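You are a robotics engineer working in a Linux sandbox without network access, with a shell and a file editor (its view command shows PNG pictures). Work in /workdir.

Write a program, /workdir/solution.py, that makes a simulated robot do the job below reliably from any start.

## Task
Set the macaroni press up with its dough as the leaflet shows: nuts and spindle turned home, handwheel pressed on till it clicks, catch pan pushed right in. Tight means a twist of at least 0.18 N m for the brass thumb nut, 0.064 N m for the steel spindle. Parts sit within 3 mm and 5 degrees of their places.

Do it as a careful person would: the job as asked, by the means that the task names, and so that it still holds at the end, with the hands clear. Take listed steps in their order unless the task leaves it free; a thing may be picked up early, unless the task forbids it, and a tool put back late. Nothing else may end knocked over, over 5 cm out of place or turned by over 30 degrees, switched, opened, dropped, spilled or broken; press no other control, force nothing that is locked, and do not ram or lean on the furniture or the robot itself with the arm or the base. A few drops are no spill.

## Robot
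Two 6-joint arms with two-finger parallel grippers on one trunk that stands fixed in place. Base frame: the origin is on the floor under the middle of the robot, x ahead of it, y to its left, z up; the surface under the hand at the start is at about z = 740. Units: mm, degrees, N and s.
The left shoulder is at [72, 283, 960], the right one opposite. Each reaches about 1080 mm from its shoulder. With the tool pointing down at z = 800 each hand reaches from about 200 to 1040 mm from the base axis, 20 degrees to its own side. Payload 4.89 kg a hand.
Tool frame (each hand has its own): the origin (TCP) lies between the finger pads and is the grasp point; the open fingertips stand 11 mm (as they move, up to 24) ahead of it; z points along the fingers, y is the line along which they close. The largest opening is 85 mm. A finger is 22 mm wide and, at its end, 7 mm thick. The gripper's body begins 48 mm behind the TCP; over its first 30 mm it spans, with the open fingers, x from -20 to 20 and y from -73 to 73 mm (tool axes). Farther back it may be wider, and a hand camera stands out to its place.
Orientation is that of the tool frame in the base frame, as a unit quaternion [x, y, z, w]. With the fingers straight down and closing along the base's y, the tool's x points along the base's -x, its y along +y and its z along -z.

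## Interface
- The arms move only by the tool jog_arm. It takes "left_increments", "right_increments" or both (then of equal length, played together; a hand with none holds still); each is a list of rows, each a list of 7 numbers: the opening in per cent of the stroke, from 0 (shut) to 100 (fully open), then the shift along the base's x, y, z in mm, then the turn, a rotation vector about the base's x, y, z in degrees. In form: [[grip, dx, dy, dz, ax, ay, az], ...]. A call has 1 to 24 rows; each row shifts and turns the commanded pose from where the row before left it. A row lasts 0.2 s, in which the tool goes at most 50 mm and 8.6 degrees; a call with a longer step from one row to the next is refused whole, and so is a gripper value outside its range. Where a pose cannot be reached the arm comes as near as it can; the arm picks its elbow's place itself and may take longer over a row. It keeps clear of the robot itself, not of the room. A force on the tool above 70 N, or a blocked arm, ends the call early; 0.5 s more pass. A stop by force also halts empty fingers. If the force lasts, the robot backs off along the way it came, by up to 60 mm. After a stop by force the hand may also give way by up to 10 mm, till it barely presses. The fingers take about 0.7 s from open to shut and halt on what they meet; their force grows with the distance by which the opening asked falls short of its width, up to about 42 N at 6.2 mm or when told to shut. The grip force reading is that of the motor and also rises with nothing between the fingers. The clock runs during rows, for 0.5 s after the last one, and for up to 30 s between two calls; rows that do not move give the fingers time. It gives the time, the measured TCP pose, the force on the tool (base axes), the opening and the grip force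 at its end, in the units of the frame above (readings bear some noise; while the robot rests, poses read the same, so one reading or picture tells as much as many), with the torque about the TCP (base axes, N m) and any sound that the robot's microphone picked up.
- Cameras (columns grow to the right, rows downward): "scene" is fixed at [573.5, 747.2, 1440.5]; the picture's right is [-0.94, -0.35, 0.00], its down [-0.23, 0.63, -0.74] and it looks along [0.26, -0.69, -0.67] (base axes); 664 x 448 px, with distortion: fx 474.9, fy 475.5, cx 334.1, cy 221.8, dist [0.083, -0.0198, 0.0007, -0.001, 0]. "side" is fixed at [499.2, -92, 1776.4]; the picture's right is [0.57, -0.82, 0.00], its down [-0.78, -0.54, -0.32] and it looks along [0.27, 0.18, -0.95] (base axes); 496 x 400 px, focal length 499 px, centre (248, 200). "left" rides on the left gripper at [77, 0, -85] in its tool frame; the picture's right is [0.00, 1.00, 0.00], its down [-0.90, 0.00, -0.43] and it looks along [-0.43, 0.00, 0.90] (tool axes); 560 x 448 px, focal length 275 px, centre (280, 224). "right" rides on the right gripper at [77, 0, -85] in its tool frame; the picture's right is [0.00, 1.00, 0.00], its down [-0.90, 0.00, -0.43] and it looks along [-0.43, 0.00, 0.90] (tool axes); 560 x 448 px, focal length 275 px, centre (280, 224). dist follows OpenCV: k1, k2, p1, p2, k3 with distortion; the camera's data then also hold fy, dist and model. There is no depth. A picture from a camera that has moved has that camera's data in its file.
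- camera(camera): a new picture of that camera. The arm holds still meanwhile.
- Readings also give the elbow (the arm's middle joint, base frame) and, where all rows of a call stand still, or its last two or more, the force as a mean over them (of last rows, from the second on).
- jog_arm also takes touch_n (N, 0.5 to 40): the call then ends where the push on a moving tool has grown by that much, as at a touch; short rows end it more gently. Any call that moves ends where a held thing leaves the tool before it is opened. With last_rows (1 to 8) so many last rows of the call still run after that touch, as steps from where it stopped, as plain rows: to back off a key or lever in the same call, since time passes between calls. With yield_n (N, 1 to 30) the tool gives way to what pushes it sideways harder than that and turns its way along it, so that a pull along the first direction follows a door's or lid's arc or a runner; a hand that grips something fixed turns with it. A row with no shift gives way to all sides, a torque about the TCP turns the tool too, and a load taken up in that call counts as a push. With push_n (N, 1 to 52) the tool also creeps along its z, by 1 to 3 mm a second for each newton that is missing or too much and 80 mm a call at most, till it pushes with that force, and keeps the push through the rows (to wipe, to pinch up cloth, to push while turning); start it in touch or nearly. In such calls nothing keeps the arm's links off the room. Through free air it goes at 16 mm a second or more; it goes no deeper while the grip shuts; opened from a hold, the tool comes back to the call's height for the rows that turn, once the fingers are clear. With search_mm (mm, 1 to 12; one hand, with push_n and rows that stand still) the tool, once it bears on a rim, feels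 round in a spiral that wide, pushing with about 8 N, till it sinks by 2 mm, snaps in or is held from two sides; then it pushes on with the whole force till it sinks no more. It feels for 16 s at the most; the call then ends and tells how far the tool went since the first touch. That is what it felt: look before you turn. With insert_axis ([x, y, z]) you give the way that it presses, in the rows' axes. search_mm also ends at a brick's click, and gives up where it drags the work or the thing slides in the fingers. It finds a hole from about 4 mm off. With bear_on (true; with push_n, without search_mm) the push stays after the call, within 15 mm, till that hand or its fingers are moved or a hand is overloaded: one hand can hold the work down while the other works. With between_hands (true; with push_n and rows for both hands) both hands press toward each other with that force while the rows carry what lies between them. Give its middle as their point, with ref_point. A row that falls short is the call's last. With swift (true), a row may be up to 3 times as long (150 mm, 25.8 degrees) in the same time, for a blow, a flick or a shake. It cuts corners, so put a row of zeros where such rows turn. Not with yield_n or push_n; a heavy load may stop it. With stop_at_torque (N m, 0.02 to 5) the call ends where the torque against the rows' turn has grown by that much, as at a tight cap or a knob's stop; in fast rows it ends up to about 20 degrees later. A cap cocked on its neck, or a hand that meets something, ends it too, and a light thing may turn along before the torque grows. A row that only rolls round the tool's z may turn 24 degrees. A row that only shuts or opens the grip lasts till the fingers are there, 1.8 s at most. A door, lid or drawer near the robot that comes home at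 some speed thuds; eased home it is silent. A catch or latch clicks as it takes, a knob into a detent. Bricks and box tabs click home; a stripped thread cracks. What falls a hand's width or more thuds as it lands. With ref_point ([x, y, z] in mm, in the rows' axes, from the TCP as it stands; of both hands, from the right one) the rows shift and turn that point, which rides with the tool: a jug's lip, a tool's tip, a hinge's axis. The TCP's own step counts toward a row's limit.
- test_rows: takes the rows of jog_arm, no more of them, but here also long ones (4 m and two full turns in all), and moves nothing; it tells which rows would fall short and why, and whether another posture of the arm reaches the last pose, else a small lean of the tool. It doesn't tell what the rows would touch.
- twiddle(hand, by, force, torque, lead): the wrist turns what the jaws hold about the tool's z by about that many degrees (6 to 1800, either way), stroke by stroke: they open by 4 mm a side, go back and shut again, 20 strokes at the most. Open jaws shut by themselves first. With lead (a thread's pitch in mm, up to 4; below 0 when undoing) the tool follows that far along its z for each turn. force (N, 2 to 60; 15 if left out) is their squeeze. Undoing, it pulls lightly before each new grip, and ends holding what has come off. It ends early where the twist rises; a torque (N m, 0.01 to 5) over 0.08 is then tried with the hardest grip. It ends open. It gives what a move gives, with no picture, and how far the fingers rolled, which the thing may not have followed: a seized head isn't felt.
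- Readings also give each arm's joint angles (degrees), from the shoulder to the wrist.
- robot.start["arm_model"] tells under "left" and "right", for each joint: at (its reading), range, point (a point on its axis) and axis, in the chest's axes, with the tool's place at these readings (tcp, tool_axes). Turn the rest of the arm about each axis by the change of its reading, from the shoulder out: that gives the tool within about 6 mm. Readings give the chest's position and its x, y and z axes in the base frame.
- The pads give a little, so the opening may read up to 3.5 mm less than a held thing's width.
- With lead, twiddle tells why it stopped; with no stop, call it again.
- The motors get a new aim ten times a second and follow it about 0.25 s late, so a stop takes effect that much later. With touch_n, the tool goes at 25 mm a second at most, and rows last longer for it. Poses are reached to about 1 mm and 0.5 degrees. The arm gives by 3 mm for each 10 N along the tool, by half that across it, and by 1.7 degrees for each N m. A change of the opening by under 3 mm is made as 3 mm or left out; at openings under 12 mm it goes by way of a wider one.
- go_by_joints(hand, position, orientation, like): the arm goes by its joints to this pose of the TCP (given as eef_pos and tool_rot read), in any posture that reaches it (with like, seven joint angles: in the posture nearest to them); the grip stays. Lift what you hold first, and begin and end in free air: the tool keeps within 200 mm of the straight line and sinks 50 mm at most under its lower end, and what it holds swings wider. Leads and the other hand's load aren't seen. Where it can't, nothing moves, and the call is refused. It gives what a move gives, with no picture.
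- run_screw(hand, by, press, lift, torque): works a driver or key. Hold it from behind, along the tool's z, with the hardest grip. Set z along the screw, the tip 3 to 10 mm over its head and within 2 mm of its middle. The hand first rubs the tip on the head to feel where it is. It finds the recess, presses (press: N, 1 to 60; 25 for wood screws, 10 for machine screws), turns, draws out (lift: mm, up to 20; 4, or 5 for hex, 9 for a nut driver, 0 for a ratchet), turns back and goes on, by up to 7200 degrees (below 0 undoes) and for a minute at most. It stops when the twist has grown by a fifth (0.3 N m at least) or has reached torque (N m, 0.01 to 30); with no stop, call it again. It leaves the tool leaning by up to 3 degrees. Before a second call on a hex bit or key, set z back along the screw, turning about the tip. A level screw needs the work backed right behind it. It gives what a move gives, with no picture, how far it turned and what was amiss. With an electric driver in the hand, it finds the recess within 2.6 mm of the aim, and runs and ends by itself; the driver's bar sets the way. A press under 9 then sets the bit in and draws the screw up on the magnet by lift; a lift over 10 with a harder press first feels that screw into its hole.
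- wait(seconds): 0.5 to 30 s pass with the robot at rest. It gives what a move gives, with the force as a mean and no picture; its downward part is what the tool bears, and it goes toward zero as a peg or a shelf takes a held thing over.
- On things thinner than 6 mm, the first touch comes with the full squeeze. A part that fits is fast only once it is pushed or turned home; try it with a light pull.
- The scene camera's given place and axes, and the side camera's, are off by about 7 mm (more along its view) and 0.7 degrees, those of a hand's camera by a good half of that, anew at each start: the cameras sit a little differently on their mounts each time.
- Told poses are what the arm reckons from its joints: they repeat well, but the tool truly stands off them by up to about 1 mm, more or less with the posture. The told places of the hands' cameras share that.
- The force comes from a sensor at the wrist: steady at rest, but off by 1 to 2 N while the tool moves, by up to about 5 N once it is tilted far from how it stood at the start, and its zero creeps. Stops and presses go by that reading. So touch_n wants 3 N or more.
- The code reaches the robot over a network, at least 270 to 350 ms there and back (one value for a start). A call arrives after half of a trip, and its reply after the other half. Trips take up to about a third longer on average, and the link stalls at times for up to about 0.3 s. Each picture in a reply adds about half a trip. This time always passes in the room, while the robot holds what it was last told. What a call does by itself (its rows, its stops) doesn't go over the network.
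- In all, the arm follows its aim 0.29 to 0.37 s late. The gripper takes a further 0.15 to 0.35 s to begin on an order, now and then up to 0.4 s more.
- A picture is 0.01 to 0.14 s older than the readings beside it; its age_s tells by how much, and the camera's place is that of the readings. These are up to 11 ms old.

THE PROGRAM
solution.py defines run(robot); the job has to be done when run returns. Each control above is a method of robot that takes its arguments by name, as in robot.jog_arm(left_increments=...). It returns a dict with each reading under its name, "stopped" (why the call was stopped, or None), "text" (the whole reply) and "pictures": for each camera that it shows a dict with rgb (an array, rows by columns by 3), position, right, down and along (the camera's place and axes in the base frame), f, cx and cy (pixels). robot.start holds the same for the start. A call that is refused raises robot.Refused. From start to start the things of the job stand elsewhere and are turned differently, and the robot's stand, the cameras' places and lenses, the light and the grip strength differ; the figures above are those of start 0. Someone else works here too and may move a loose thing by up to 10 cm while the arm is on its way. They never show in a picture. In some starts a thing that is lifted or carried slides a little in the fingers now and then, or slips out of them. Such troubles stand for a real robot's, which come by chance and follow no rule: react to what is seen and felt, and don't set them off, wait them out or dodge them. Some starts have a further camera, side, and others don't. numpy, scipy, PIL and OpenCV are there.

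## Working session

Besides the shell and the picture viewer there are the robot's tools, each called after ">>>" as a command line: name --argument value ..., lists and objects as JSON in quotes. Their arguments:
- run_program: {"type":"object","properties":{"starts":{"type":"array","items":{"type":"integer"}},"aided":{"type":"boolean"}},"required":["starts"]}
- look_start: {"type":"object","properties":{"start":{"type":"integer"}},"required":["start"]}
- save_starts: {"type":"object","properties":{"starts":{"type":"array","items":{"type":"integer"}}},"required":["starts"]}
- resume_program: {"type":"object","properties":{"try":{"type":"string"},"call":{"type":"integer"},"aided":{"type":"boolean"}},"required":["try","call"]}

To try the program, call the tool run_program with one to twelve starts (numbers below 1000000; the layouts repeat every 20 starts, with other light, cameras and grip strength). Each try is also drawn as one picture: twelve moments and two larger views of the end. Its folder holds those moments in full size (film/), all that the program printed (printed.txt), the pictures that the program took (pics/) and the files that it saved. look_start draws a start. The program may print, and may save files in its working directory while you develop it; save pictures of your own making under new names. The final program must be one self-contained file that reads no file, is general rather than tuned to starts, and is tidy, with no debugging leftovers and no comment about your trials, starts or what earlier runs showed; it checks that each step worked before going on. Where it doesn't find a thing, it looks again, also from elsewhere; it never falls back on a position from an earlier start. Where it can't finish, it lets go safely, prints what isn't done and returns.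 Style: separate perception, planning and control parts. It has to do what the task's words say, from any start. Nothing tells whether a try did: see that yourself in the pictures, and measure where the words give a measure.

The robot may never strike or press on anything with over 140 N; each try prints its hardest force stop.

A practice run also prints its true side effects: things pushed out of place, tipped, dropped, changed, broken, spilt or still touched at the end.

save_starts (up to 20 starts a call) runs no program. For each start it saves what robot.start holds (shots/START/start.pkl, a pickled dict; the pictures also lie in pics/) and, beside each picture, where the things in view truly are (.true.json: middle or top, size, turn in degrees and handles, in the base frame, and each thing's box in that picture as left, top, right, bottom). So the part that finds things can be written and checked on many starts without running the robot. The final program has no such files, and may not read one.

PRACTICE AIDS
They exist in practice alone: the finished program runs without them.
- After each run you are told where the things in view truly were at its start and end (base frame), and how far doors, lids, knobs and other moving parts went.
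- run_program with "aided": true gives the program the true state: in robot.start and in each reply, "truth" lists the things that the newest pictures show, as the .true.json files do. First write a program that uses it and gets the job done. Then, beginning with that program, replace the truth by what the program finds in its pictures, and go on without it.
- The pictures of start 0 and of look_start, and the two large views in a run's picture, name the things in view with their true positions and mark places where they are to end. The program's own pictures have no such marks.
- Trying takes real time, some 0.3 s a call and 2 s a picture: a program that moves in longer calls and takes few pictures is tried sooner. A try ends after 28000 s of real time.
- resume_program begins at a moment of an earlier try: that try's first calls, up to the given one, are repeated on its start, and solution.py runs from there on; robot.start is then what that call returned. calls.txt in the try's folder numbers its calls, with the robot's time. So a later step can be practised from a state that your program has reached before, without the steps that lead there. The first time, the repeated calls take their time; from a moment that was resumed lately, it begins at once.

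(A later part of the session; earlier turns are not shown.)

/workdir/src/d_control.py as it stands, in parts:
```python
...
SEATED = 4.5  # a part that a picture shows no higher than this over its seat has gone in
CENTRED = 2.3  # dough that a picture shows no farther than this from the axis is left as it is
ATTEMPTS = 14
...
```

```bash
cd /workdir && grep "dough offset" runs/03[2-5]_*/log.txt | sed -e 's/runs.//; s/.log.txt//; s/  */ /g' | cut -c1-200
```

```text
032_start201: 215.3 dough offset [ 1.3 -1.5] |2.0| barrel [-0. -0.1] [(598, -5, 849, 156, 0)] [(596, -3, 847, -87, 0)] [(593, -23, 837, -7, 0)]
032_start201: 235.2 dough offset [ 0.7 -1.6] |1.7| barrel [-0.6 0.9] [(597, -4, 849, 156, 0)] [(595, -2, 847, -87, 0)] [(593, -23, 837, -7, 0)]
032_start203: 378.5 dough offset [-0.9 0.3] |0.9| barrel [-0.8 0.6] [(697, -7, 849, -76, 0)] [(697, -7, 847, -59, 0)] [(708, -25, 837, 31, 0)]
032_start204: 316.3 dough offset [-2.3 -2.7] |3.5| barrel [-0.7 0.2] [(670, 40, 849, 29, 180)] [(671, 42, 847, 8, 0)] [(653, 44, 837, -97, 0)]
032_start204: 336.7 dough offset [-1.4 2.6] |3.0| barrel [0.5 0.9] [(672, 41, 849, 31, 180)] [(673, 43, 847, 8, 0)] [(653, 44, 837, -97, 0)]
032_start204: 356.0 dough offset [-1.2 -2.3] |2.6| barrel [ 0.6 -1.5] [(672, 40, 849, 30, 180)] [(673, 40, 847, 8, 0)] [(653, 44, 837, -97, 0)]
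032_start207: 383.6 dough offset [ 1.1 -2.5] |2.8| barrel [-0.5 -0.2] [(609, -48, 849, 20, 0)] [(607, -46, 847, -63, 0)] [(597, -28, 837, -149, 0)]
032_start207: 403.4 dough offset [ 0.4 -1.2] |1.2| barrel [-1.1 1.2] [(608, -46, 849, 20, 0)] [(606, -44, 847, -63, 0)] [(597, -28, 837, -149, 0)]
032_start208: 320.6 dough offset [2.5 1.1] |2.7| barrel [-0.2 0.4] [(684, 18, 849, -57, 0)] [(681, 18, 847, 23, 0)] [(702, 19, 837, 95, 0)]
032_start208: 341.0 dough offset [1.2 0.5] |1.3| barrel [-1.5 0.4] [(683, 18, 849, -56, 0)] [(680, 17, 847, 23, 0)] [(702, 19, 837, 95, 0)]
032_start210: 299.7 dough offset [-1. -1.5] |1.8| barrel [0.1 0. ] [(633, -106, 849, 117, 180)] [(632, -105, 847, -91, 0)] [(632, -85, 837, -180, 0)]
032_start213: 215.7 dough offset [-0.1 0.5] |0.5| barrel [-0.5 0. ] [(625, 13, 849, -35, 0)] [(625, 13, 847, -64, 0)] [(621, 33, 837, -168, 0)]
032_start217: 217.8 dough offset [ 0.7 -0.9] |1.2| barrel [-0.7 0.7] [(712, -12, 849, -78, 0)] [(710, -10, 847, -79, 0)] [(715, -30, 837, 12, 0)]
032_start218: 306.3 dough offset [ 1. -1.] |1.4| barrel [-0.3 0.5] [(765, 35, 849, 22, 0)] [(763, 36, 847, 0, 0)] [(767, 15, 837, 13, 0)]
032_start219: 222.7 dough offset [-2.2 -1.1] |2.4| barrel [-0.9 -0.7] [(798, -85, 849, 85, 0)] [(799, -84, 847, -125, 0)] [(780, -85, 837, -87, 0)]
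032_start219: 242.4 dough offset [-0.4 -0.7] |0.8| barrel [1.6 0.2] [(799, -85, 849, 85, 0)] [(802, -84, 847, -125, 0)] [(780, -85, 837, -87, 0)]
033_start222: 212.6 dough offset [-0. 1.9] |1.9| barrel [-0.3 0.3] [(689, -149, 849, -45, 0)] [(688, -150, 847, -121, 0)] [(683, -131, 837, -164, 0)]
033_start222: 233.0 dough offset [-0.1 1.5] |1.5| barrel [-0.5 -1.3] [(689, -149, 849, -46, 0)] [(688, -152, 847, -121, 0)] [(683, -131, 837, -164, 0)]
033_start223: 297.2 dough offset [1.2 0.2] |1.2| barrel [0.1 0.1] [(700, -8, 849, -75, 0)] [(698, -8, 847, -59, 0)] [(708, -25, 837, 31, 0)]
033_start224: 387.2 dough offset [-0.5 0.4] |0.7| barrel [-0.9 0.8] [(672, 42, 849, 119, 180)] [(672, 43, 847, 8, 0)] [(653, 44, 837, -97, 0)]
033_start227: 344.0 dough offset [-1.9 2.2] |2.9| barrel [-0.5 0.5] [(605, -44, 849, -72, 0)] [(607, -45, 847, -63, 0)] [(597, -28, 837, -149, 0)]
033_start227: 365.5 dough offset [-2.1 1.5] |2.6| barrel [ 0.8 -1.1] [(606, -45, 849, -72, 0)] [(608, -47, 847, -63, 0)] [(597, -28, 837, -149, 0)]
033_start227: 386.3 dough offset [-2. 1.4] |2.5| barrel [ 1.2 -0.8] [(606, -45, 849, -72, 0)] [(608, -46, 847, -63, 0)] [(597, -28, 837, -149, 0)]
033_start228: 329.3 dough offset [-2.5 -0.9] |2.6| barrel [0.3 0.1] [(680, 16, 849, -57, 0)] [(682, 18, 847, 22, 0)] [(702, 19, 837, 95, 0)]
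033_start228: 351.2 dough offset [-1.2 -0.7] |1.4| barrel [1.6 0.1] [(681, 17, 849, -56, 0)] [(683, 18, 847, 21, 0)] [(702, 19, 837, 95, 0)]
033_start230: 354.8 dough offset [ 0.5 -0.2] |0.6| barrel [-0.3 -0.1] [(633, -106, 849, 42, 180)] [(632, -105, 847, -92, 0)] [(632, -85, 837, -180, 0)]
033_start233: 251.3 dough offset [ 0. -0.6] |0.6| barrel [-0.7 0.4] [(625, 12, 849, -31, 0)] [(624, 13, 847, -67, 0)] [(621, 33, 837, -168, 0)]
033_start236: 223.6 dough offset [-1.6 -0.4] |1.7| barrel [-0.3 -0.3] [(549, 78, 849, -71, 0)] [(550, 79, 847, -17, 0)] [(554, 99, 837, 171, 0)]
033_start238: 296.0 dough offset [-0. 1.7] |1.7| barrel [0. 0.1] [(764, 36, 849, -82, 0)] [(763, 35, 847, -19, 0)] [(767, 15, 837, 13, 0)]
033_start239: 226.5 dough offset [ 1.9 -1.1] |2.2| barrel [ 0.2 -0.8] [(802, -85, 849, 89, 0)] [(800, -85, 847, -126, 0)] [(780, -85, 837, -87, 0)]
033_start239: 247.8 dough offset [ 1.3 -0.7] |1.4| barrel [-1.2 0.4] [(801, -85, 849, 89, 0)] [(799, -84, 847, -126, 0)] [(780, -85, 837, -87, 0)]
034_start240: 328.4 dough offset [0.3 0. ] |0.3| barrel [-0.4 -0.1] [(723, 14, 849, 137, 0)] [(722, 14, 847, -114, 0)] [(702, 12, 837, -82, 0)]
034_start241: 282.9 dough offset [ 0.1 -1. ] |1.0| barrel [-0.4 0.4] [(596, -4, 849, 157, 0)] [(596, -2, 847, -102, 0)] [(593, -23, 837, -7, 0)]
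034_start251: 674.2 dough offset [0.6 1.9] |2.0| barrel [ 0.4 -1. ] [(677, -46, 849, -31, 0)] [(677, -49, 847, -88, 0)] [(681, -29, 837, 168, 0)]
034_start252: 334.0 dough offset [0.3 1.1] |1.1| barrel [ 0.5 -0.3] [(658, -54, 849, -180, 0)] [(658, -55, 847, -123, 0)] [(650, -37, 837, -158, 0)]
034_start255: 214.0 dough offset [-0.3 -1.2] |1.3| barrel [-0.1 -0.1] [(605, -53, 849, 10, 0)] [(605, -51, 847, 107, 0)] [(600, -32, 837, -164, 0)]
034_start258: 385.1 dough offset [-0.1 0. ] |0.1| barrel [ 0.3 -0.7] [(763, 35, 849, -117, 0)] [(764, 34, 847, 80, 0)] [(767, 15, 837, 13, 0)]
035_start245: 830.4 dough offset [-2.6 1. ] |2.8| barrel [ 0.2 -0.1] [(672, 3, 849, -68, 180)] [(675, 2, 847, 12, 0)] [(678, 22, 837, 173, 0)]
035_start245: 851.1 dough offset [-1.8 0.8] |1.9| barrel [1.4 0.2] [(674, 3, 849, -68, 180)] [(677, 3, 847, 12, 0)] [(678, 22, 837, 173, 0)]
035_start258: 500.6 dough offset [-0.2 0.8] |0.8| barrel [0. 0.5] [(763, 36, 849, 35, 0)] [(763, 35, 847, -138, 180)] [(767, 15, 837, 13, 0)]
035_start262:1079.5 dough offset [0.6 2.9] |3.0| barrel [ 1.7 -0.7] [(696, -155, 897, 74, 132)] [(690, -152, 847, 39, 180)] [(683, -131, 837, -164, 0)]
035_start262:1101.5 dough offset [-0.6 -3. ] |3.1| barrel [ 1.4 -1.7] [(688, -154, 849, 80, 180)] [(690, -152, 847, 39, 180)] [(683, -131, 837, -164, 0)]
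035_start262:1122.6 dough offset [-0.2 -1. ] |1.0| barrel [1.7 1. ] [(689, -152, 849, 80, 180)] [(690, -149, 847, 38, 180)] [(683, -131, 837, -164, 0)]
035_start263: 449.9 dough offset [1.7 1.3] |2.2| barrel [-0.3 0.3] [(700, -7, 849, -76, 0)] [(698, -7, 847, -59, 0)] [(708, -25, 837, 31, 0)]
035_start267: 529.4 dough offset [ 0.2 -0.8] |0.8| barrel [-0.8 1. ] [(608, -46, 849, 80, 0)] [(607, -45, 847, -67, 0)] [(597, -29, 837, -149, 0)]
035_start274: 464.1 dough offset [-1.5 2.3] |2.8| barrel [-0.2 0.9] [(652, 85, 849, 63, 180)] [(651, 82, 847, -150, 0)] [(644, 62, 837, -22, 0)]
035_start274: 486.3 dough offset [-0.8 1.3] |1.5| barrel [ 0.2 -1.2] [(651, 82, 849, 64, 180)] [(652, 80, 847, -149, 0)] [(644, 62, 837, -22, 0)]
035_start277: 276.1 dough offset [1.9 2. ] |2.7| barrel [ 0.1 -0.1] [(713, -9, 849, -70, 0)] [(711, -11, 847, -79, 0)] [(715, -30, 837, 12, 0)]
035_start277: 297.0 dough offset [0.2 0.4] |0.4| barrel [0.2 0.5] [(712, -11, 849, -70, 0)] [(710, -13, 847, -79, 0)] [(715, -30, 837, 12, 0)]
```

```bash
cd /workdir && sed -i 's/^CENTRED = 2.3 /CENTRED = 2.0 /' src/d_control.py && grep -n "^CENTRED" src/d_control.py && ./build.sh debug
```

```text
9:CENTRED = 2.0  # dough that a picture shows no farther than this from the axis is left as it is
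built 2087
```

>>> run_program --starts '[310,311,312,313,314,315,316,317,318,319]'

```text
start 310: the program ran to its end; ended at 1283 s after 487 calls; force stops 0; side effects: none; picture: runs/038_start310/film.png
truly, at the start (base frame, mm): red press stand middle [632.0, -85.0, 837.0], turned -180.0 degrees; brass macaroni die middle [605.0, 198.0, 757.0], turned -30.0 degrees; steel barrel middle [729.0, 84.0, 786.0], turned -92.0 degrees; pasta dough middle [468.0, 225.0, 764.0], turned 93.0 degrees; white plunger middle [647.0, 86.0, 763.0], turned -92.0 degrees; red press bridge middle [512.0, -241.0, 755.0], turned -33.0 degrees; steel catch pan middle [728.0, 233.0, 758.0], turned 71.0 degrees; brass thumb nut middle [663.0, -309.0, 757.0], turned -134.0 degrees; brass thumb nut middle [592.0, -382.0, 757.0], turned 167.0 degrees; steel spindle middle [720.0, -365.0, 792.0], turned -90.0 degrees; black handwheel middle [754.0, -231.0, 762.0], turned -117.0 degrees; fittings board middle [640.0, -310.0, 759.0], turned -90.0 degrees; red napkin middle [619.0, -609.0, 758.0], its own corners [[614.0, -694.0, 741.0], [532.0, -575.0, 741.0], [562.0, -563.0, 741.0], [718.0, -576.0, 741.0]], 29% lying open; dough board middle [646.0, 131.0, 744.0], turned -92.0 degrees; pasta board middle [860.0, -475.0, 1430.0], turned -90.0 degrees; blue t-shirt middle [648.0, 504.0, 784.0], its own corners (two of the hem, then the upper outer ends) [[759.0, 508.0, 743.0], [645.0, 505.0, 741.0], [748.0, 575.0, 741.0], [723.0, 445.0, 741.0]], the middle of its top edge [525.0, 536.0, 743.0], 12% lying open
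truly, at the end (base frame, mm): red press stand middle [632.0, -85.0, 837.0], turned -180.0 degrees; brass macaroni die middle [631.0, -105.0, 814.0], turned -41.0 degrees; steel barrel middle [631.0, -105.0, 847.0], turned -92.0 degrees; pasta dough middle [634.0, -106.0, 849.0], turned 32.0 degrees; white plunger middle [632.0, -105.0, 891.0], turned -107.0 degrees; red press bridge middle [632.0, -106.0, 915.0], turned 1.0 degrees; steel catch pan middle [632.0, -88.0, 764.0], turned -179.0 degrees; brass thumb nut middle [696.0, -105.0, 930.0], turned 5.0 degrees; brass thumb nut middle [568.0, -106.0, 930.0], turned -56.0 degrees; steel spindle middle [632.0, -106.0, 950.0], turned -139.0 degrees; black handwheel middle [632.0, -106.0, 996.0], turned -101.0 degrees; blue t-shirt middle [648.0, 504.0, 784.0], its own corners (two of the hem, then the upper outer ends) [[759.0, 508.0, 743.0], [645.0, 505.0, 741.0], [748.0, 575.0, 741.0], [723.0, 445.0, 741.0]], the middle of its top edge [525.0, 536.0, 743.0], 12% lying open; fittings board middle [640.0, -310.0, 759.0], turned -90.0 degrees; red napkin middle [619.0, -609.0, 758.0], its own corners [[614.0, -694.0, 741.0], [532.0, -575.0, 741.0], [562.0, -563.0, 741.0], [718.0, -576.0, 741.0]], 29% lying open
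dough: it gives way in the fingers
dough: stopped in row 3 (left hand): the held thing left the tool; the commanded pose is now the measured one
pan: stopped in row 21 (left hand): the held thing left the tool; the commanded pose is now the measured one

start 311: the program ran to its end; ended at 1836 s after 702 calls; force stops 0; side effects: none; picture: runs/038_start311/film.png
truly, at the start (base frame, mm): red press stand middle [681.0, -28.0, 837.0], turned 168.0 degrees; brass macaroni die middle [587.0, 138.0, 757.0], turned 140.0 degrees; steel barrel middle [775.0, 165.0, 786.0], turned -90.0 degrees; pasta dough middle [598.0, 367.0, 764.0], turned 5.0 degrees; white plunger middle [693.0, 142.0, 763.0], turned -143.0 degrees; red press bridge middle [598.0, -252.0, 756.0], turned -93.0 degrees; steel catch pan middle [747.0, 262.0, 759.0], turned -90.0 degrees; brass thumb nut middle [719.0, -205.0, 757.0], turned 70.0 degrees; brass thumb nut middle [685.0, -361.0, 750.0], turned -115.0 degrees; steel spindle middle [765.0, -316.0, 792.0], turned -93.0 degrees; black handwheel middle [808.0, -228.0, 762.0], turned 166.0 degrees; dough board middle [690.0, 210.0, 744.0], turned -90.0 degrees; fittings board middle [688.0, -257.0, 759.0], turned -93.0 degrees; red napkin middle [669.0, -558.0, 758.0], its own corners [[664.0, -643.0, 741.0], [583.0, -525.0, 741.0], [612.0, -513.0, 741.0], [769.0, -525.0, 741.0]], 29% lying open; blue t-shirt middle [697.0, 555.0, 784.0], its own corners (two of the hem, then the upper outer ends) [[809.0, 558.0, 743.0], [695.0, 555.0, 741.0], [797.0, 626.0, 741.0], [773.0, 495.0, 741.0]], the middle of its top edge [574.0, 586.0, 743.0], 12% lying open
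truly, at the end (base frame, mm): red press stand middle [681.0, -29.0, 837.0], turned 168.0 degrees; brass macaroni die middle [676.0, -48.0, 814.0], turned 153.0 degrees; steel barrel middle [676.0, -48.0, 847.0], turned -88.0 degrees; pasta dough middle [677.0, -48.0, 849.0], turned 69.0 degrees; white plunger middle [676.0, -48.0, 891.0], turned -155.0 degrees; red press bridge middle [676.0, -48.0, 915.0], turned 168.0 degrees; steel catch pan middle [681.0, -31.0, 764.0], turned 168.0 degrees; brass thumb nut middle [739.0, -62.0, 930.0], turned 178.0 degrees; brass thumb nut middle [614.0, -34.0, 930.0], turned -122.0 degrees; steel spindle middle [676.0, -48.0, 950.0], turned -159.0 degrees; black handwheel middle [676.0, -48.0, 995.0], turned -173.0 degrees; blue t-shirt middle [697.0, 555.0, 784.0], its own corners (two of the hem, then the upper outer ends) [[809.0, 558.0, 743.0], [695.0, 555.0, 741.0], [797.0, 626.0, 741.0], [773.0, 495.0, 741.0]], the middle of its top edge [574.0, 586.0, 743.0], 12% lying open; red napkin middle [669.0, -558.0, 758.0], its own corners [[664.0, -643.0, 741.0], [583.0, -525.0, 741.0], [612.0, -513.0, 741.0], [769.0, -525.0, 741.0]], 29% lying open; fittings board middle [688.0, -257.0, 759.0], turned -93.0 degrees; dough board middle [690.0, 210.0, 744.0], turned -90.0 degrees
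dough: it is not where it was
dough: it is not where it was
dough: it is not where it was
dough: it is not where it was
nut: stopped in row 10 (right hand): the held thing left the tool; the commanded pose is now the measured one
pan: stopped in row 7 (left hand): the held thing left the tool; the commanded pose is now the measured one

start 312: the program ran to its end; ended at 970 s after 377 calls; force stops 0; side effects: none; picture: runs/038_start312/film.png
truly, at the start (base frame, mm): red press stand middle [650.0, -37.0, 837.0], turned -158.0 degrees; brass macaroni die middle [615.0, 170.0, 757.0], turned -75.0 degrees; steel barrel middle [781.0, 166.0, 786.0], turned -145.0 degrees; pasta dough middle [578.0, 263.0, 776.0], turned -168.0 degrees; white plunger middle [690.0, 152.0, 763.0], turned -3.0 degrees; red press bridge middle [562.0, -208.0, 756.0], turned 9.0 degrees; steel catch pan middle [742.0, 307.0, 759.0], turned -109.0 degrees; brass thumb nut middle [709.0, -234.0, 757.0], turned -28.0 degrees; brass thumb nut middle [661.0, -341.0, 757.0], turned 111.0 degrees; steel spindle middle [762.0, -325.0, 792.0], turned -91.0 degrees; black handwheel middle [792.0, -242.0, 762.0], turned 13.0 degrees; fittings board middle [684.0, -268.0, 759.0], turned -91.0 degrees; dough board middle [686.0, 230.0, 744.0], turned -89.0 degrees; red napkin middle [669.0, -559.0, 758.0], its own corners [[664.0, -644.0, 741.0], [582.0, -525.0, 741.0], [612.0, -513.0, 741.0], [768.0, -526.0, 741.0]], 29% lying open
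truly, at the end (base frame, mm): red press stand middle [650.0, -37.0, 837.0], turned -158.0 degrees; brass macaroni die middle [657.0, -55.0, 814.0], turned -58.0 degrees; steel barrel middle [657.0, -56.0, 847.0], turned -123.0 degrees; pasta dough middle [658.0, -54.0, 849.0], turned 179.0 degrees; white plunger middle [657.0, -55.0, 891.0], turned -11.0 degrees; red press bridge middle [657.0, -56.0, 915.0], turned 22.0 degrees; steel catch pan middle [652.0, -39.0, 764.0], turned -158.0 degrees; brass thumb nut middle [598.0, -79.0, 930.0], turned 94.0 degrees; brass thumb nut middle [717.0, -31.0, 930.0], turned -134.0 degrees; steel spindle middle [657.0, -56.0, 950.0], turned -121.0 degrees; black handwheel middle [657.0, -56.0, 995.0], turned 20.0 degrees; blue t-shirt middle [698.0, 554.0, 784.0], its own corners (two of the hem, then the upper outer ends) [[809.0, 558.0, 743.0], [695.0, 555.0, 741.0], [798.0, 625.0, 741.0], [773.0, 495.0, 741.0]], the middle of its top edge [575.0, 586.0, 743.0], 12% lying open; red napkin middle [669.0, -559.0, 758.0], its own corners [[664.0, -644.0, 741.0], [582.0, -525.0, 741.0], [612.0, -513.0, 741.0], [768.0, -526.0, 741.0]], 29% lying open; fittings board middle [684.0, -268.0, 759.0], turned -91.0 degrees; dough board middle [686.0, 230.0, 744.0], turned -89.0 degrees

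start 313: the program ran to its end; ended at 1235 s after 472 calls; force stops 0; side effects: none; picture: runs/038_start313/film.png
truly, at the start (base frame, mm): red press stand middle [621.0, 33.0, 837.0], turned -168.0 degrees; brass macaroni die middle [548.0, 230.0, 757.0], turned -92.0 degrees; steel barrel middle [740.0, 226.0, 786.0], turned -64.0 degrees; pasta dough middle [531.0, 323.0, 776.0], turned -17.0 degrees; white plunger middle [622.0, 212.0, 763.0], turned 29.0 degrees; red press bridge middle [550.0, -210.0, 756.0], turned -90.0 degrees; steel catch pan middle [667.0, 351.0, 759.0], turned -133.0 degrees; brass thumb nut middle [637.0, -181.0, 757.0], turned 2.0 degrees; brass thumb nut middle [610.0, -340.0, 748.0], turned 52.0 degrees; steel spindle middle [720.0, -265.0, 792.0], turned -90.0 degrees; black handwheel middle [689.0, -116.0, 762.0], turned 76.0 degrees; fittings board middle [640.0, -210.0, 759.0], turned -90.0 degrees; dough board middle [629.0, 272.0, 744.0], turned -92.0 degrees; blue t-shirt middle [648.0, 604.0, 784.0], its own corners (two of the hem, then the upper outer ends) [[759.0, 608.0, 743.0], [645.0, 605.0, 741.0], [748.0, 675.0, 741.0], [723.0, 545.0, 741.0]], the middle of its top edge [525.0, 636.0, 743.0], 12% lying open; press leaflet middle [908.0, 208.0, 873.0], turned -93.0 degrees; red napkin middle [619.0, -509.0, 758.0], its own corners [[614.0, -594.0, 741.0], [532.0, -475.0, 741.0], [562.0, -463.0, 741.0], [718.0, -476.0, 741.0]], 29% lying open
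truly, at the end (base frame, mm): red press stand middle [621.0, 33.0, 837.0], turned -168.0 degrees; brass macaroni die middle [625.0, 13.0, 814.0], turned -81.0 degrees; steel barrel middle [624.0, 14.0, 847.0], turned -67.0 degrees; pasta dough middle [627.0, 13.0, 849.0], turned -35.0 degrees; white plunger middle [625.0, 13.0, 891.0], turned 15.0 degrees; red press bridge middle [625.0, 13.0, 915.0], turned -169.0 degrees; steel catch pan middle [622.0, 30.0, 764.0], turned -167.0 degrees; brass thumb nut middle [687.0, 26.0, 930.0], turned 95.0 degrees; brass thumb nut middle [562.0, 0.0, 930.0], turned -70.0 degrees; steel spindle middle [625.0, 13.0, 950.0], turned -129.0 degrees; black handwheel middle [625.0, 13.0, 995.0], turned -142.0 degrees; red napkin middle [619.0, -509.0, 758.0], its own corners [[614.0, -594.0, 741.0], [532.0, -475.0, 741.0], [562.0, -463.0, 741.0], [718.0, -476.0, 741.0]], 29% lying open; blue t-shirt middle [648.0, 604.0, 784.0], its own corners (two of the hem, then the upper outer ends) [[759.0, 608.0, 743.0], [645.0, 605.0, 741.0], [748.0, 675.0, 741.0], [723.0, 545.0, 741.0]], the middle of its top edge [525.0, 636.0, 743.0], 12% lying open; dough board middle [629.0, 272.0, 744.0], turned -92.0 degrees; fittings board middle [640.0, -210.0, 759.0], turned -90.0 degrees
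nut: stopped in row 6 (right hand): the held thing left the tool; the commanded pose is now the measured one
handwheel: stopped in row 9 (right hand): the held thing left the tool; the commanded pose is now the measured one

start 314: the program ran to its end; ended at 1248 s after 492 calls; force stops 0; side effects: none; picture: runs/038_start314/film.png
truly, at the start (base frame, mm): red press stand middle [644.0, 62.0, 837.0], turned -22.0 degrees; brass macaroni die middle [599.0, 246.0, 757.0], turned 163.0 degrees; steel barrel middle [802.0, 242.0, 786.0], turned -128.0 degrees; pasta dough middle [539.0, 453.0, 764.0], turned -146.0 degrees; white plunger middle [661.0, 368.0, 763.0], turned 60.0 degrees; red press bridge middle [600.0, -160.0, 756.0], turned -90.0 degrees; steel catch pan middle [782.0, 374.0, 759.0], turned -55.0 degrees; brass thumb nut middle [707.0, -97.0, 757.0], turned -120.0 degrees; brass thumb nut middle [616.0, -289.0, 748.0], turned -48.0 degrees; steel spindle middle [770.0, -215.0, 792.0], turned -90.0 degrees; black handwheel middle [801.0, -140.0, 762.0], turned -79.0 degrees; dough board middle [690.0, 310.0, 744.0], turned -90.0 degrees; blue t-shirt middle [698.0, 654.0, 784.0], its own corners (two of the hem, then the upper outer ends) [[809.0, 658.0, 743.0], [695.0, 655.0, 741.0], [798.0, 725.0, 741.0], [773.0, 595.0, 741.0]], the middle of its top edge [575.0, 686.0, 743.0], 12% lying open; fittings board middle [690.0, -160.0, 759.0], turned -90.0 degrees; sauce ramekin middle [788.0, -213.0, 1450.0], turned -90.0 degrees; press leaflet middle [957.0, 276.0, 873.0], turned -90.0 degrees
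truly, at the end (base frame, mm): red press stand middle [644.0, 62.0, 837.0], turned -22.0 degrees; brass macaroni die middle [651.0, 80.0, 814.0], turned -128.0 degrees; steel barrel middle [652.0, 80.0, 847.0], turned -146.0 degrees; pasta dough middle [649.0, 81.0, 849.0], turned -29.0 degrees; white plunger middle [651.0, 80.0, 891.0], turned 24.0 degrees; red press bridge middle [652.0, 81.0, 915.0], turned 158.0 degrees; steel catch pan middle [646.0, 64.0, 764.0], turned -22.0 degrees; brass thumb nut middle [592.0, 105.0, 930.0], turned 10.0 degrees; brass thumb nut middle [710.0, 57.0, 930.0], turned 94.0 degrees; steel spindle middle [652.0, 81.0, 950.0], turned -105.0 degrees; black handwheel middle [652.0, 81.0, 995.0], turned -72.0 degrees; red napkin middle [669.0, -459.0, 758.0], its own corners [[664.0, -544.0, 741.0], [582.0, -425.0, 741.0], [612.0, -413.0, 741.0], [768.0, -426.0, 741.0]], 29% lying open; dough board middle [690.0, 310.0, 744.0], turned -90.0 degrees; blue t-shirt middle [697.0, 655.0, 784.0], its own corners (two of the hem, then the upper outer ends) [[809.0, 658.0, 743.0], [695.0, 655.0, 741.0], [797.0, 726.0, 741.0], [773.0, 595.0, 741.0]], the middle of its top edge [575.0, 686.0, 743.0], 12% lying open
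dough: stopped in row 15 (left hand): the held thing left the tool; the commanded pose is now the measured one
dough: it gives way in the fingers

start 315: the program ran to its end; ended at 991 s after 394 calls; force stops 0; side effects: none; picture: runs/038_start315/film.png
truly, at the start (base frame, mm): red press stand middle [600.0, -32.0, 837.0], turned -164.0 degrees; brass macaroni die middle [616.0, 135.0, 757.0], turned -78.0 degrees; steel barrel middle [788.0, 184.0, 786.0], turned 92.0 degrees; pasta dough middle [610.0, 244.0, 776.0], turned 22.0 degrees; white plunger middle [692.0, 165.0, 763.0], turned -90.0 degrees; red press bridge middle [562.0, -262.0, 755.0], turned 48.0 degrees; steel catch pan middle [730.0, 297.0, 759.0], turned -116.0 degrees; brass thumb nut middle [668.0, -200.0, 757.0], turned 12.0 degrees; brass thumb nut middle [691.0, -332.0, 757.0], turned 119.0 degrees; steel spindle middle [770.0, -315.0, 792.0], turned -90.0 degrees; black handwheel middle [766.0, -178.0, 762.0], turned -126.0 degrees; dough board middle [690.0, 210.0, 744.0], turned -90.0 degrees; fittings board middle [690.0, -260.0, 759.0], turned -90.0 degrees
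truly, at the end (base frame, mm): red press stand middle [599.0, -32.0, 837.0], turned -164.0 degrees; brass macaroni die middle [605.0, -51.0, 814.0], turned -77.0 degrees; steel barrel middle [604.0, -51.0, 847.0], turned 105.0 degrees; pasta dough middle [606.0, -52.0, 849.0], turned 9.0 degrees; white plunger middle [605.0, -51.0, 891.0], turned -109.0 degrees; red press bridge middle [605.0, -51.0, 915.0], turned 16.0 degrees; steel catch pan middle [601.0, -35.0, 764.0], turned -164.0 degrees; brass thumb nut middle [666.0, -33.0, 930.0], turned 117.0 degrees; brass thumb nut middle [544.0, -69.0, 930.0], turned -127.0 degrees; steel spindle middle [605.0, -51.0, 950.0], turned -126.0 degrees; black handwheel middle [605.0, -51.0, 995.0], turned -123.0 degrees; blue t-shirt middle [698.0, 554.0, 784.0], its own corners (two of the hem, then the upper outer ends) [[809.0, 558.0, 743.0], [695.0, 555.0, 741.0], [798.0, 625.0, 741.0], [773.0, 495.0, 741.0]], the middle of its top edge [575.0, 586.0, 743.0], 12% lying open; red napkin middle [669.0, -559.0, 758.0], its own corners [[664.0, -644.0, 741.0], [582.0, -525.0, 741.0], [612.0, -513.0, 741.0], [768.0, -526.0, 741.0]], 29% lying open; fittings board middle [690.0, -260.0, 759.0], turned -90.0 degrees; dough board middle [690.0, 210.0, 744.0], turned -90.0 degrees
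spindle: stopped in row 8 (right hand): the held thing left the tool; the commanded pose is now the measured one

start 316: the program ran to its end; ended at 1865 s after 771 calls; force stops 0; side effects: none; picture: runs/038_start316/film.png
truly, at the start (base frame, mm): red press stand middle [554.0, 99.0, 837.0], turned 171.0 degrees; brass macaroni die middle [475.0, 253.0, 757.0], turned 64.0 degrees; steel barrel middle [685.0, 257.0, 786.0], turned -9.0 degrees; pasta dough middle [488.0, 400.0, 776.0], turned -46.0 degrees; white plunger middle [592.0, 265.0, 763.0], turned -90.0 degrees; red press bridge middle [464.0, -111.0, 755.0], turned 29.0 degrees; steel catch pan middle [636.0, 393.0, 759.0], turned 91.0 degrees; brass thumb nut middle [605.0, -68.0, 757.0], turned 137.0 degrees; brass thumb nut middle [558.0, -235.0, 757.0], turned 88.0 degrees; steel spindle middle [659.0, -217.0, 792.0], turned -97.0 degrees; black handwheel middle [633.0, -156.0, 762.0], turned -79.0 degrees; dough board middle [590.0, 310.0, 744.0], turned -90.0 degrees; press leaflet middle [868.0, 243.0, 873.0], turned -86.0 degrees; fittings board middle [585.0, -153.0, 759.0], turned -97.0 degrees; blue t-shirt middle [598.0, 654.0, 784.0], its own corners (two of the hem, then the upper outer ends) [[709.0, 658.0, 743.0], [595.0, 655.0, 741.0], [698.0, 725.0, 741.0], [673.0, 595.0, 741.0]], the middle of its top edge [475.0, 686.0, 743.0], 12% lying open; red napkin middle [569.0, -459.0, 758.0], its own corners [[564.0, -544.0, 741.0], [482.0, -425.0, 741.0], [512.0, -413.0, 741.0], [668.0, -426.0, 741.0]], 29% lying open
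truly, at the end (base frame, mm): red press stand middle [554.0, 99.0, 837.0], turned 171.0 degrees; brass macaroni die middle [550.0, 79.0, 814.0], turned 135.0 degrees; steel barrel middle [550.0, 79.0, 847.0], turned 34.0 degrees; pasta dough middle [504.0, 311.0, 776.0], turned -80.0 degrees; white plunger middle [592.0, 265.0, 763.0], turned -90.0 degrees; red press bridge middle [464.0, -111.0, 755.0], turned 29.0 degrees; steel catch pan middle [637.0, 393.0, 759.0], turned 91.0 degrees; brass thumb nut middle [605.0, -68.0, 757.0], turned 137.0 degrees; brass thumb nut middle [558.0, -235.0, 757.0], turned 88.0 degrees; steel spindle middle [659.0, -217.0, 792.0], turned -97.0 degrees; black handwheel middle [633.0, -156.0, 762.0], turned -79.0 degrees; red napkin middle [569.0, -459.0, 758.0], its own corners [[564.0, -544.0, 741.0], [482.0, -425.0, 741.0], [512.0, -413.0, 741.0], [668.0, -426.0, 741.0]], 29% lying open; dough board middle [590.0, 310.0, 744.0], turned -90.0 degrees; blue t-shirt middle [598.0, 654.0, 784.0], its own corners (two of the hem, then the upper outer ends) [[709.0, 658.0, 743.0], [595.0, 655.0, 741.0], [698.0, 725.0, 741.0], [673.0, 595.0, 741.0]], the middle of its top edge [475.0, 686.0, 743.0], 12% lying open; fittings board middle [585.0, -153.0, 759.0], turned -97.0 degrees
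barrel: it does not go in
barrel: stopped in row 15 (left hand): the held thing left the tool; the commanded pose is now the measured one
dough: it gives way in the fingers
dough: stopped in row 17 (left hand): the held thing left the tool; the commanded pose is now the measured one
dough: it is not where it was
dough: it is not where it was
dough: it is not where it was
dough: it is not where it was
dough: it is not where it was
dough: it is not where it was
dough: it is not where it was
dough: it is not where it was
dough: it is not where it was
dough: it is not where it was
dough: it is not where it was
dough: it is not where it was
press: dough: given up
Not in place: dough, plunger, bridge, nut, nut, spindle, handwheel, pan

start 317: the program ran to its end; ended at 1052 s after 413 calls; force stops 0; side effects: none; picture: runs/038_start317/film.png
truly, at the start (base frame, mm): red press stand middle [715.0, -30.0, 837.0], turned 12.0 degrees; brass macaroni die middle [573.0, 139.0, 757.0], turned -84.0 degrees; steel barrel middle [776.0, 158.0, 786.0], turned -91.0 degrees; pasta dough middle [603.0, 237.0, 776.0], turned -58.0 degrees; white plunger middle [693.0, 159.0, 763.0], turned -91.0 degrees; red press bridge middle [592.0, -253.0, 756.0], turned -94.0 degrees; steel catch pan middle [721.0, 304.0, 758.0], turned -7.0 degrees; brass thumb nut middle [691.0, -175.0, 757.0], turned 167.0 degrees; brass thumb nut middle [660.0, -343.0, 757.0], turned 177.0 degrees; steel spindle middle [758.0, -319.0, 792.0], turned -94.0 degrees; black handwheel middle [759.0, -259.0, 762.0], turned 79.0 degrees; fittings board middle [682.0, -259.0, 759.0], turned -94.0 degrees; dough board middle [692.0, 204.0, 744.0], turned -91.0 degrees; red napkin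 middle [669.0, -558.0, 758.0], its own corners [[664.0, -643.0, 741.0], [583.0, -525.0, 741.0], [612.0, -513.0, 741.0], [769.0, -525.0, 741.0]], 29% lying open
truly, at the end (base frame, mm): red press stand middle [715.0, -30.0, 837.0], turned 12.0 degrees; brass macaroni die middle [711.0, -10.0, 814.0], turned -42.0 degrees; steel barrel middle [711.0, -10.0, 847.0], turned -64.0 degrees; pasta dough middle [711.0, -12.0, 849.0], turned -63.0 degrees; white plunger middle [711.0, -11.0, 891.0], turned -94.0 degrees; red press bridge middle [710.0, -11.0, 915.0], turned 12.0 degrees; steel catch pan middle [716.0, -27.0, 764.0], turned 12.0 degrees; brass thumb nut middle [773.0, 3.0, 930.0], turned -80.0 degrees; brass thumb nut middle [648.0, -24.0, 930.0], turned -66.0 degrees; steel spindle middle [710.0, -11.0, 950.0], turned -130.0 degrees; black handwheel middle [710.0, -11.0, 995.0], turned 45.0 degrees; blue t-shirt middle [697.0, 555.0, 784.0], its own corners (two of the hem, then the upper outer ends) [[809.0, 558.0, 743.0], [695.0, 555.0, 741.0], [797.0, 626.0, 741.0], [773.0, 495.0, 741.0]], the middle of its top edge [574.0, 586.0, 743.0], 12% lying open; red napkin middle [669.0, -558.0, 758.0], its own corners [[664.0, -643.0, 741.0], [583.0, -525.0, 741.0], [612.0, -513.0, 741.0], [769.0, -525.0, 741.0]], 29% lying open; fittings board middle [682.0, -259.0, 759.0], turned -94.0 degrees; dough board middle [692.0, 204.0, 744.0], turned -91.0 degrees

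start 318: the program ran to its end; ended at 1550 s after 655 calls; force stops 0; side effects: none; picture: runs/038_start318/film.png
truly, at the start (base frame, mm): red press stand middle [767.0, 15.0, 837.0], turned 13.0 degrees; brass macaroni die middle [631.0, 233.0, 757.0], turned -89.0 degrees; steel barrel middle [859.0, 157.0, 782.0], turned -2.0 degrees; pasta dough middle [632.0, 334.0, 776.0], turned -38.0 degrees; white plunger middle [706.0, 181.0, 763.0], turned -88.0 degrees; red press bridge middle [673.0, -217.0, 756.0], turned -85.0 degrees; steel catch pan middle [795.0, 279.0, 759.0], turned 52.0 degrees; brass thumb nut middle [769.0, -214.0, 757.0], turned 89.0 degrees; brass thumb nut middle [708.0, -337.0, 748.0], turned 86.0 degrees; steel spindle middle [821.0, -251.0, 792.0], turned -86.0 degrees; black handwheel middle [808.0, -152.0, 762.0], turned -86.0 degrees; dough board middle [740.0, 260.0, 744.0], turned -90.0 degrees; fittings board middle [737.0, -202.0, 759.0], turned -86.0 degrees
truly, at the end (base frame, mm): red press stand middle [767.0, 15.0, 837.0], turned 13.0 degrees; brass macaroni die middle [763.0, 35.0, 814.0], turned -32.0 degrees; steel barrel middle [763.0, 35.0, 847.0], turned -19.0 degrees; pasta dough middle [632.0, 334.0, 776.0], turned -38.0 degrees; white plunger middle [706.0, 181.0, 763.0], turned -89.0 degrees; red press bridge middle [673.0, -217.0, 756.0], turned -85.0 degrees; steel catch pan middle [795.0, 279.0, 759.0], turned 52.0 degrees; brass thumb nut middle [769.0, -214.0, 757.0], turned 89.0 degrees; brass thumb nut middle [708.0, -337.0, 748.0], turned 86.0 degrees; steel spindle middle [821.0, -251.0, 792.0], turned -86.0 degrees; black handwheel middle [808.0, -152.0, 762.0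], turned -86.0 degrees; red napkin middle [719.0, -509.0, 758.0], its own corners [[714.0, -594.0, 741.0], [632.0, -475.0, 741.0], [662.0, -463.0, 741.0], [818.0, -476.0, 741.0]], 29% lying open; blue t-shirt middle [748.0, 604.0, 784.0], its own corners (two of the hem, then the upper outer ends) [[859.0, 608.0, 743.0], [745.0, 605.0, 741.0], [848.0, 675.0, 741.0], [823.0, 545.0, 741.0]], the middle of its top edge [625.0, 636.0, 743.0], 12% lying open
dough: it gives way in the fingers
dough: it is not where it was
dough: it is not where it was
dough: it is not where it was
dough: it is not where it was
dough: it is not where it was
dough: it is not where it was
dough: it is not where it was
dough: it is not where it was
dough: it is not where it was
dough: it is not where it was
dough: it is not where it was
dough: it is not where it was
dough: it is not where it was
press: dough: given up
Not in place: dough, plunger, bridge, nut, nut, spindle, handwheel, pan

start 319: the program ran to its end; ended at 1076 s after 439 calls; force stops 0; side effects: none; picture: runs/038_start319/film.png
truly, at the start (base frame, mm): red press stand middle [780.0, -85.0, 837.0], turned -87.0 degrees; brass macaroni die middle [657.0, 71.0, 757.0], turned 96.0 degrees; steel barrel middle [848.0, 124.0, 786.0], turned -69.0 degrees; pasta dough middle [612.0, 217.0, 776.0], turned 67.0 degrees; white plunger middle [733.0, 116.0, 763.0], turned -89.0 degrees; red press bridge middle [610.0, -310.0, 755.0], turned 123.0 degrees; steel catch pan middle [786.0, 215.0, 759.0], turned -89.0 degrees; brass thumb nut middle [742.0, -317.0, 757.0], turned -145.0 degrees; brass thumb nut middle [689.0, -440.0, 748.0], turned 117.0 degrees; steel spindle middle [820.0, -365.0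, 792.0], turned -90.0 degrees; black handwheel middle [805.0, -298.0, 762.0], turned 85.0 degrees; dough board middle [730.0, 161.0, 744.0], turned -89.0 degrees; fittings board middle [740.0, -310.0, 759.0], turned -90.0 degrees
truly, at the end (base frame, mm): red press stand middle [780.0, -85.0, 837.0], turned -86.0 degrees; brass macaroni die middle [800.0, -84.0, 814.0], turned 99.0 degrees; steel barrel middle [799.0, -83.0, 847.0], turned -126.0 degrees; pasta dough middle [801.0, -85.0, 849.0], turned 83.0 degrees; white plunger middle [799.0, -84.0, 891.0], turned -69.0 degrees; red press bridge middle [801.0, -84.0, 915.0], turned -87.0 degrees; steel catch pan middle [783.0, -85.0, 764.0], turned -87.0 degrees; brass thumb nut middle [796.0, -20.0, 930.0], turned -37.0 degrees; brass thumb nut middle [804.0, -148.0, 930.0], turned -125.0 degrees; steel spindle middle [801.0, -84.0, 950.0], turned -112.0 degrees; black handwheel middle [801.0, -84.0, 995.0], turned 133.0 degrees; blue t-shirt middle [748.0, 504.0, 784.0], its own corners (two of the hem, then the upper outer ends) [[859.0, 508.0, 743.0], [745.0, 505.0, 741.0], [848.0, 575.0, 741.0], [823.0, 445.0, 741.0]], the middle of its top edge [625.0, 536.0, 743.0], 12% lying open; fittings board middle [740.0, -310.0, 759.0], turned -90.0 degrees; red napkin middle [719.0, -610.0, 758.0], its own corners [[714.0, -694.0, 741.0], [627.0, -583.0, 741.0], [656.0, -572.0, 748.0], [819.0, -576.0, 741.0]], 29% lying open
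plunger: it was moved
```

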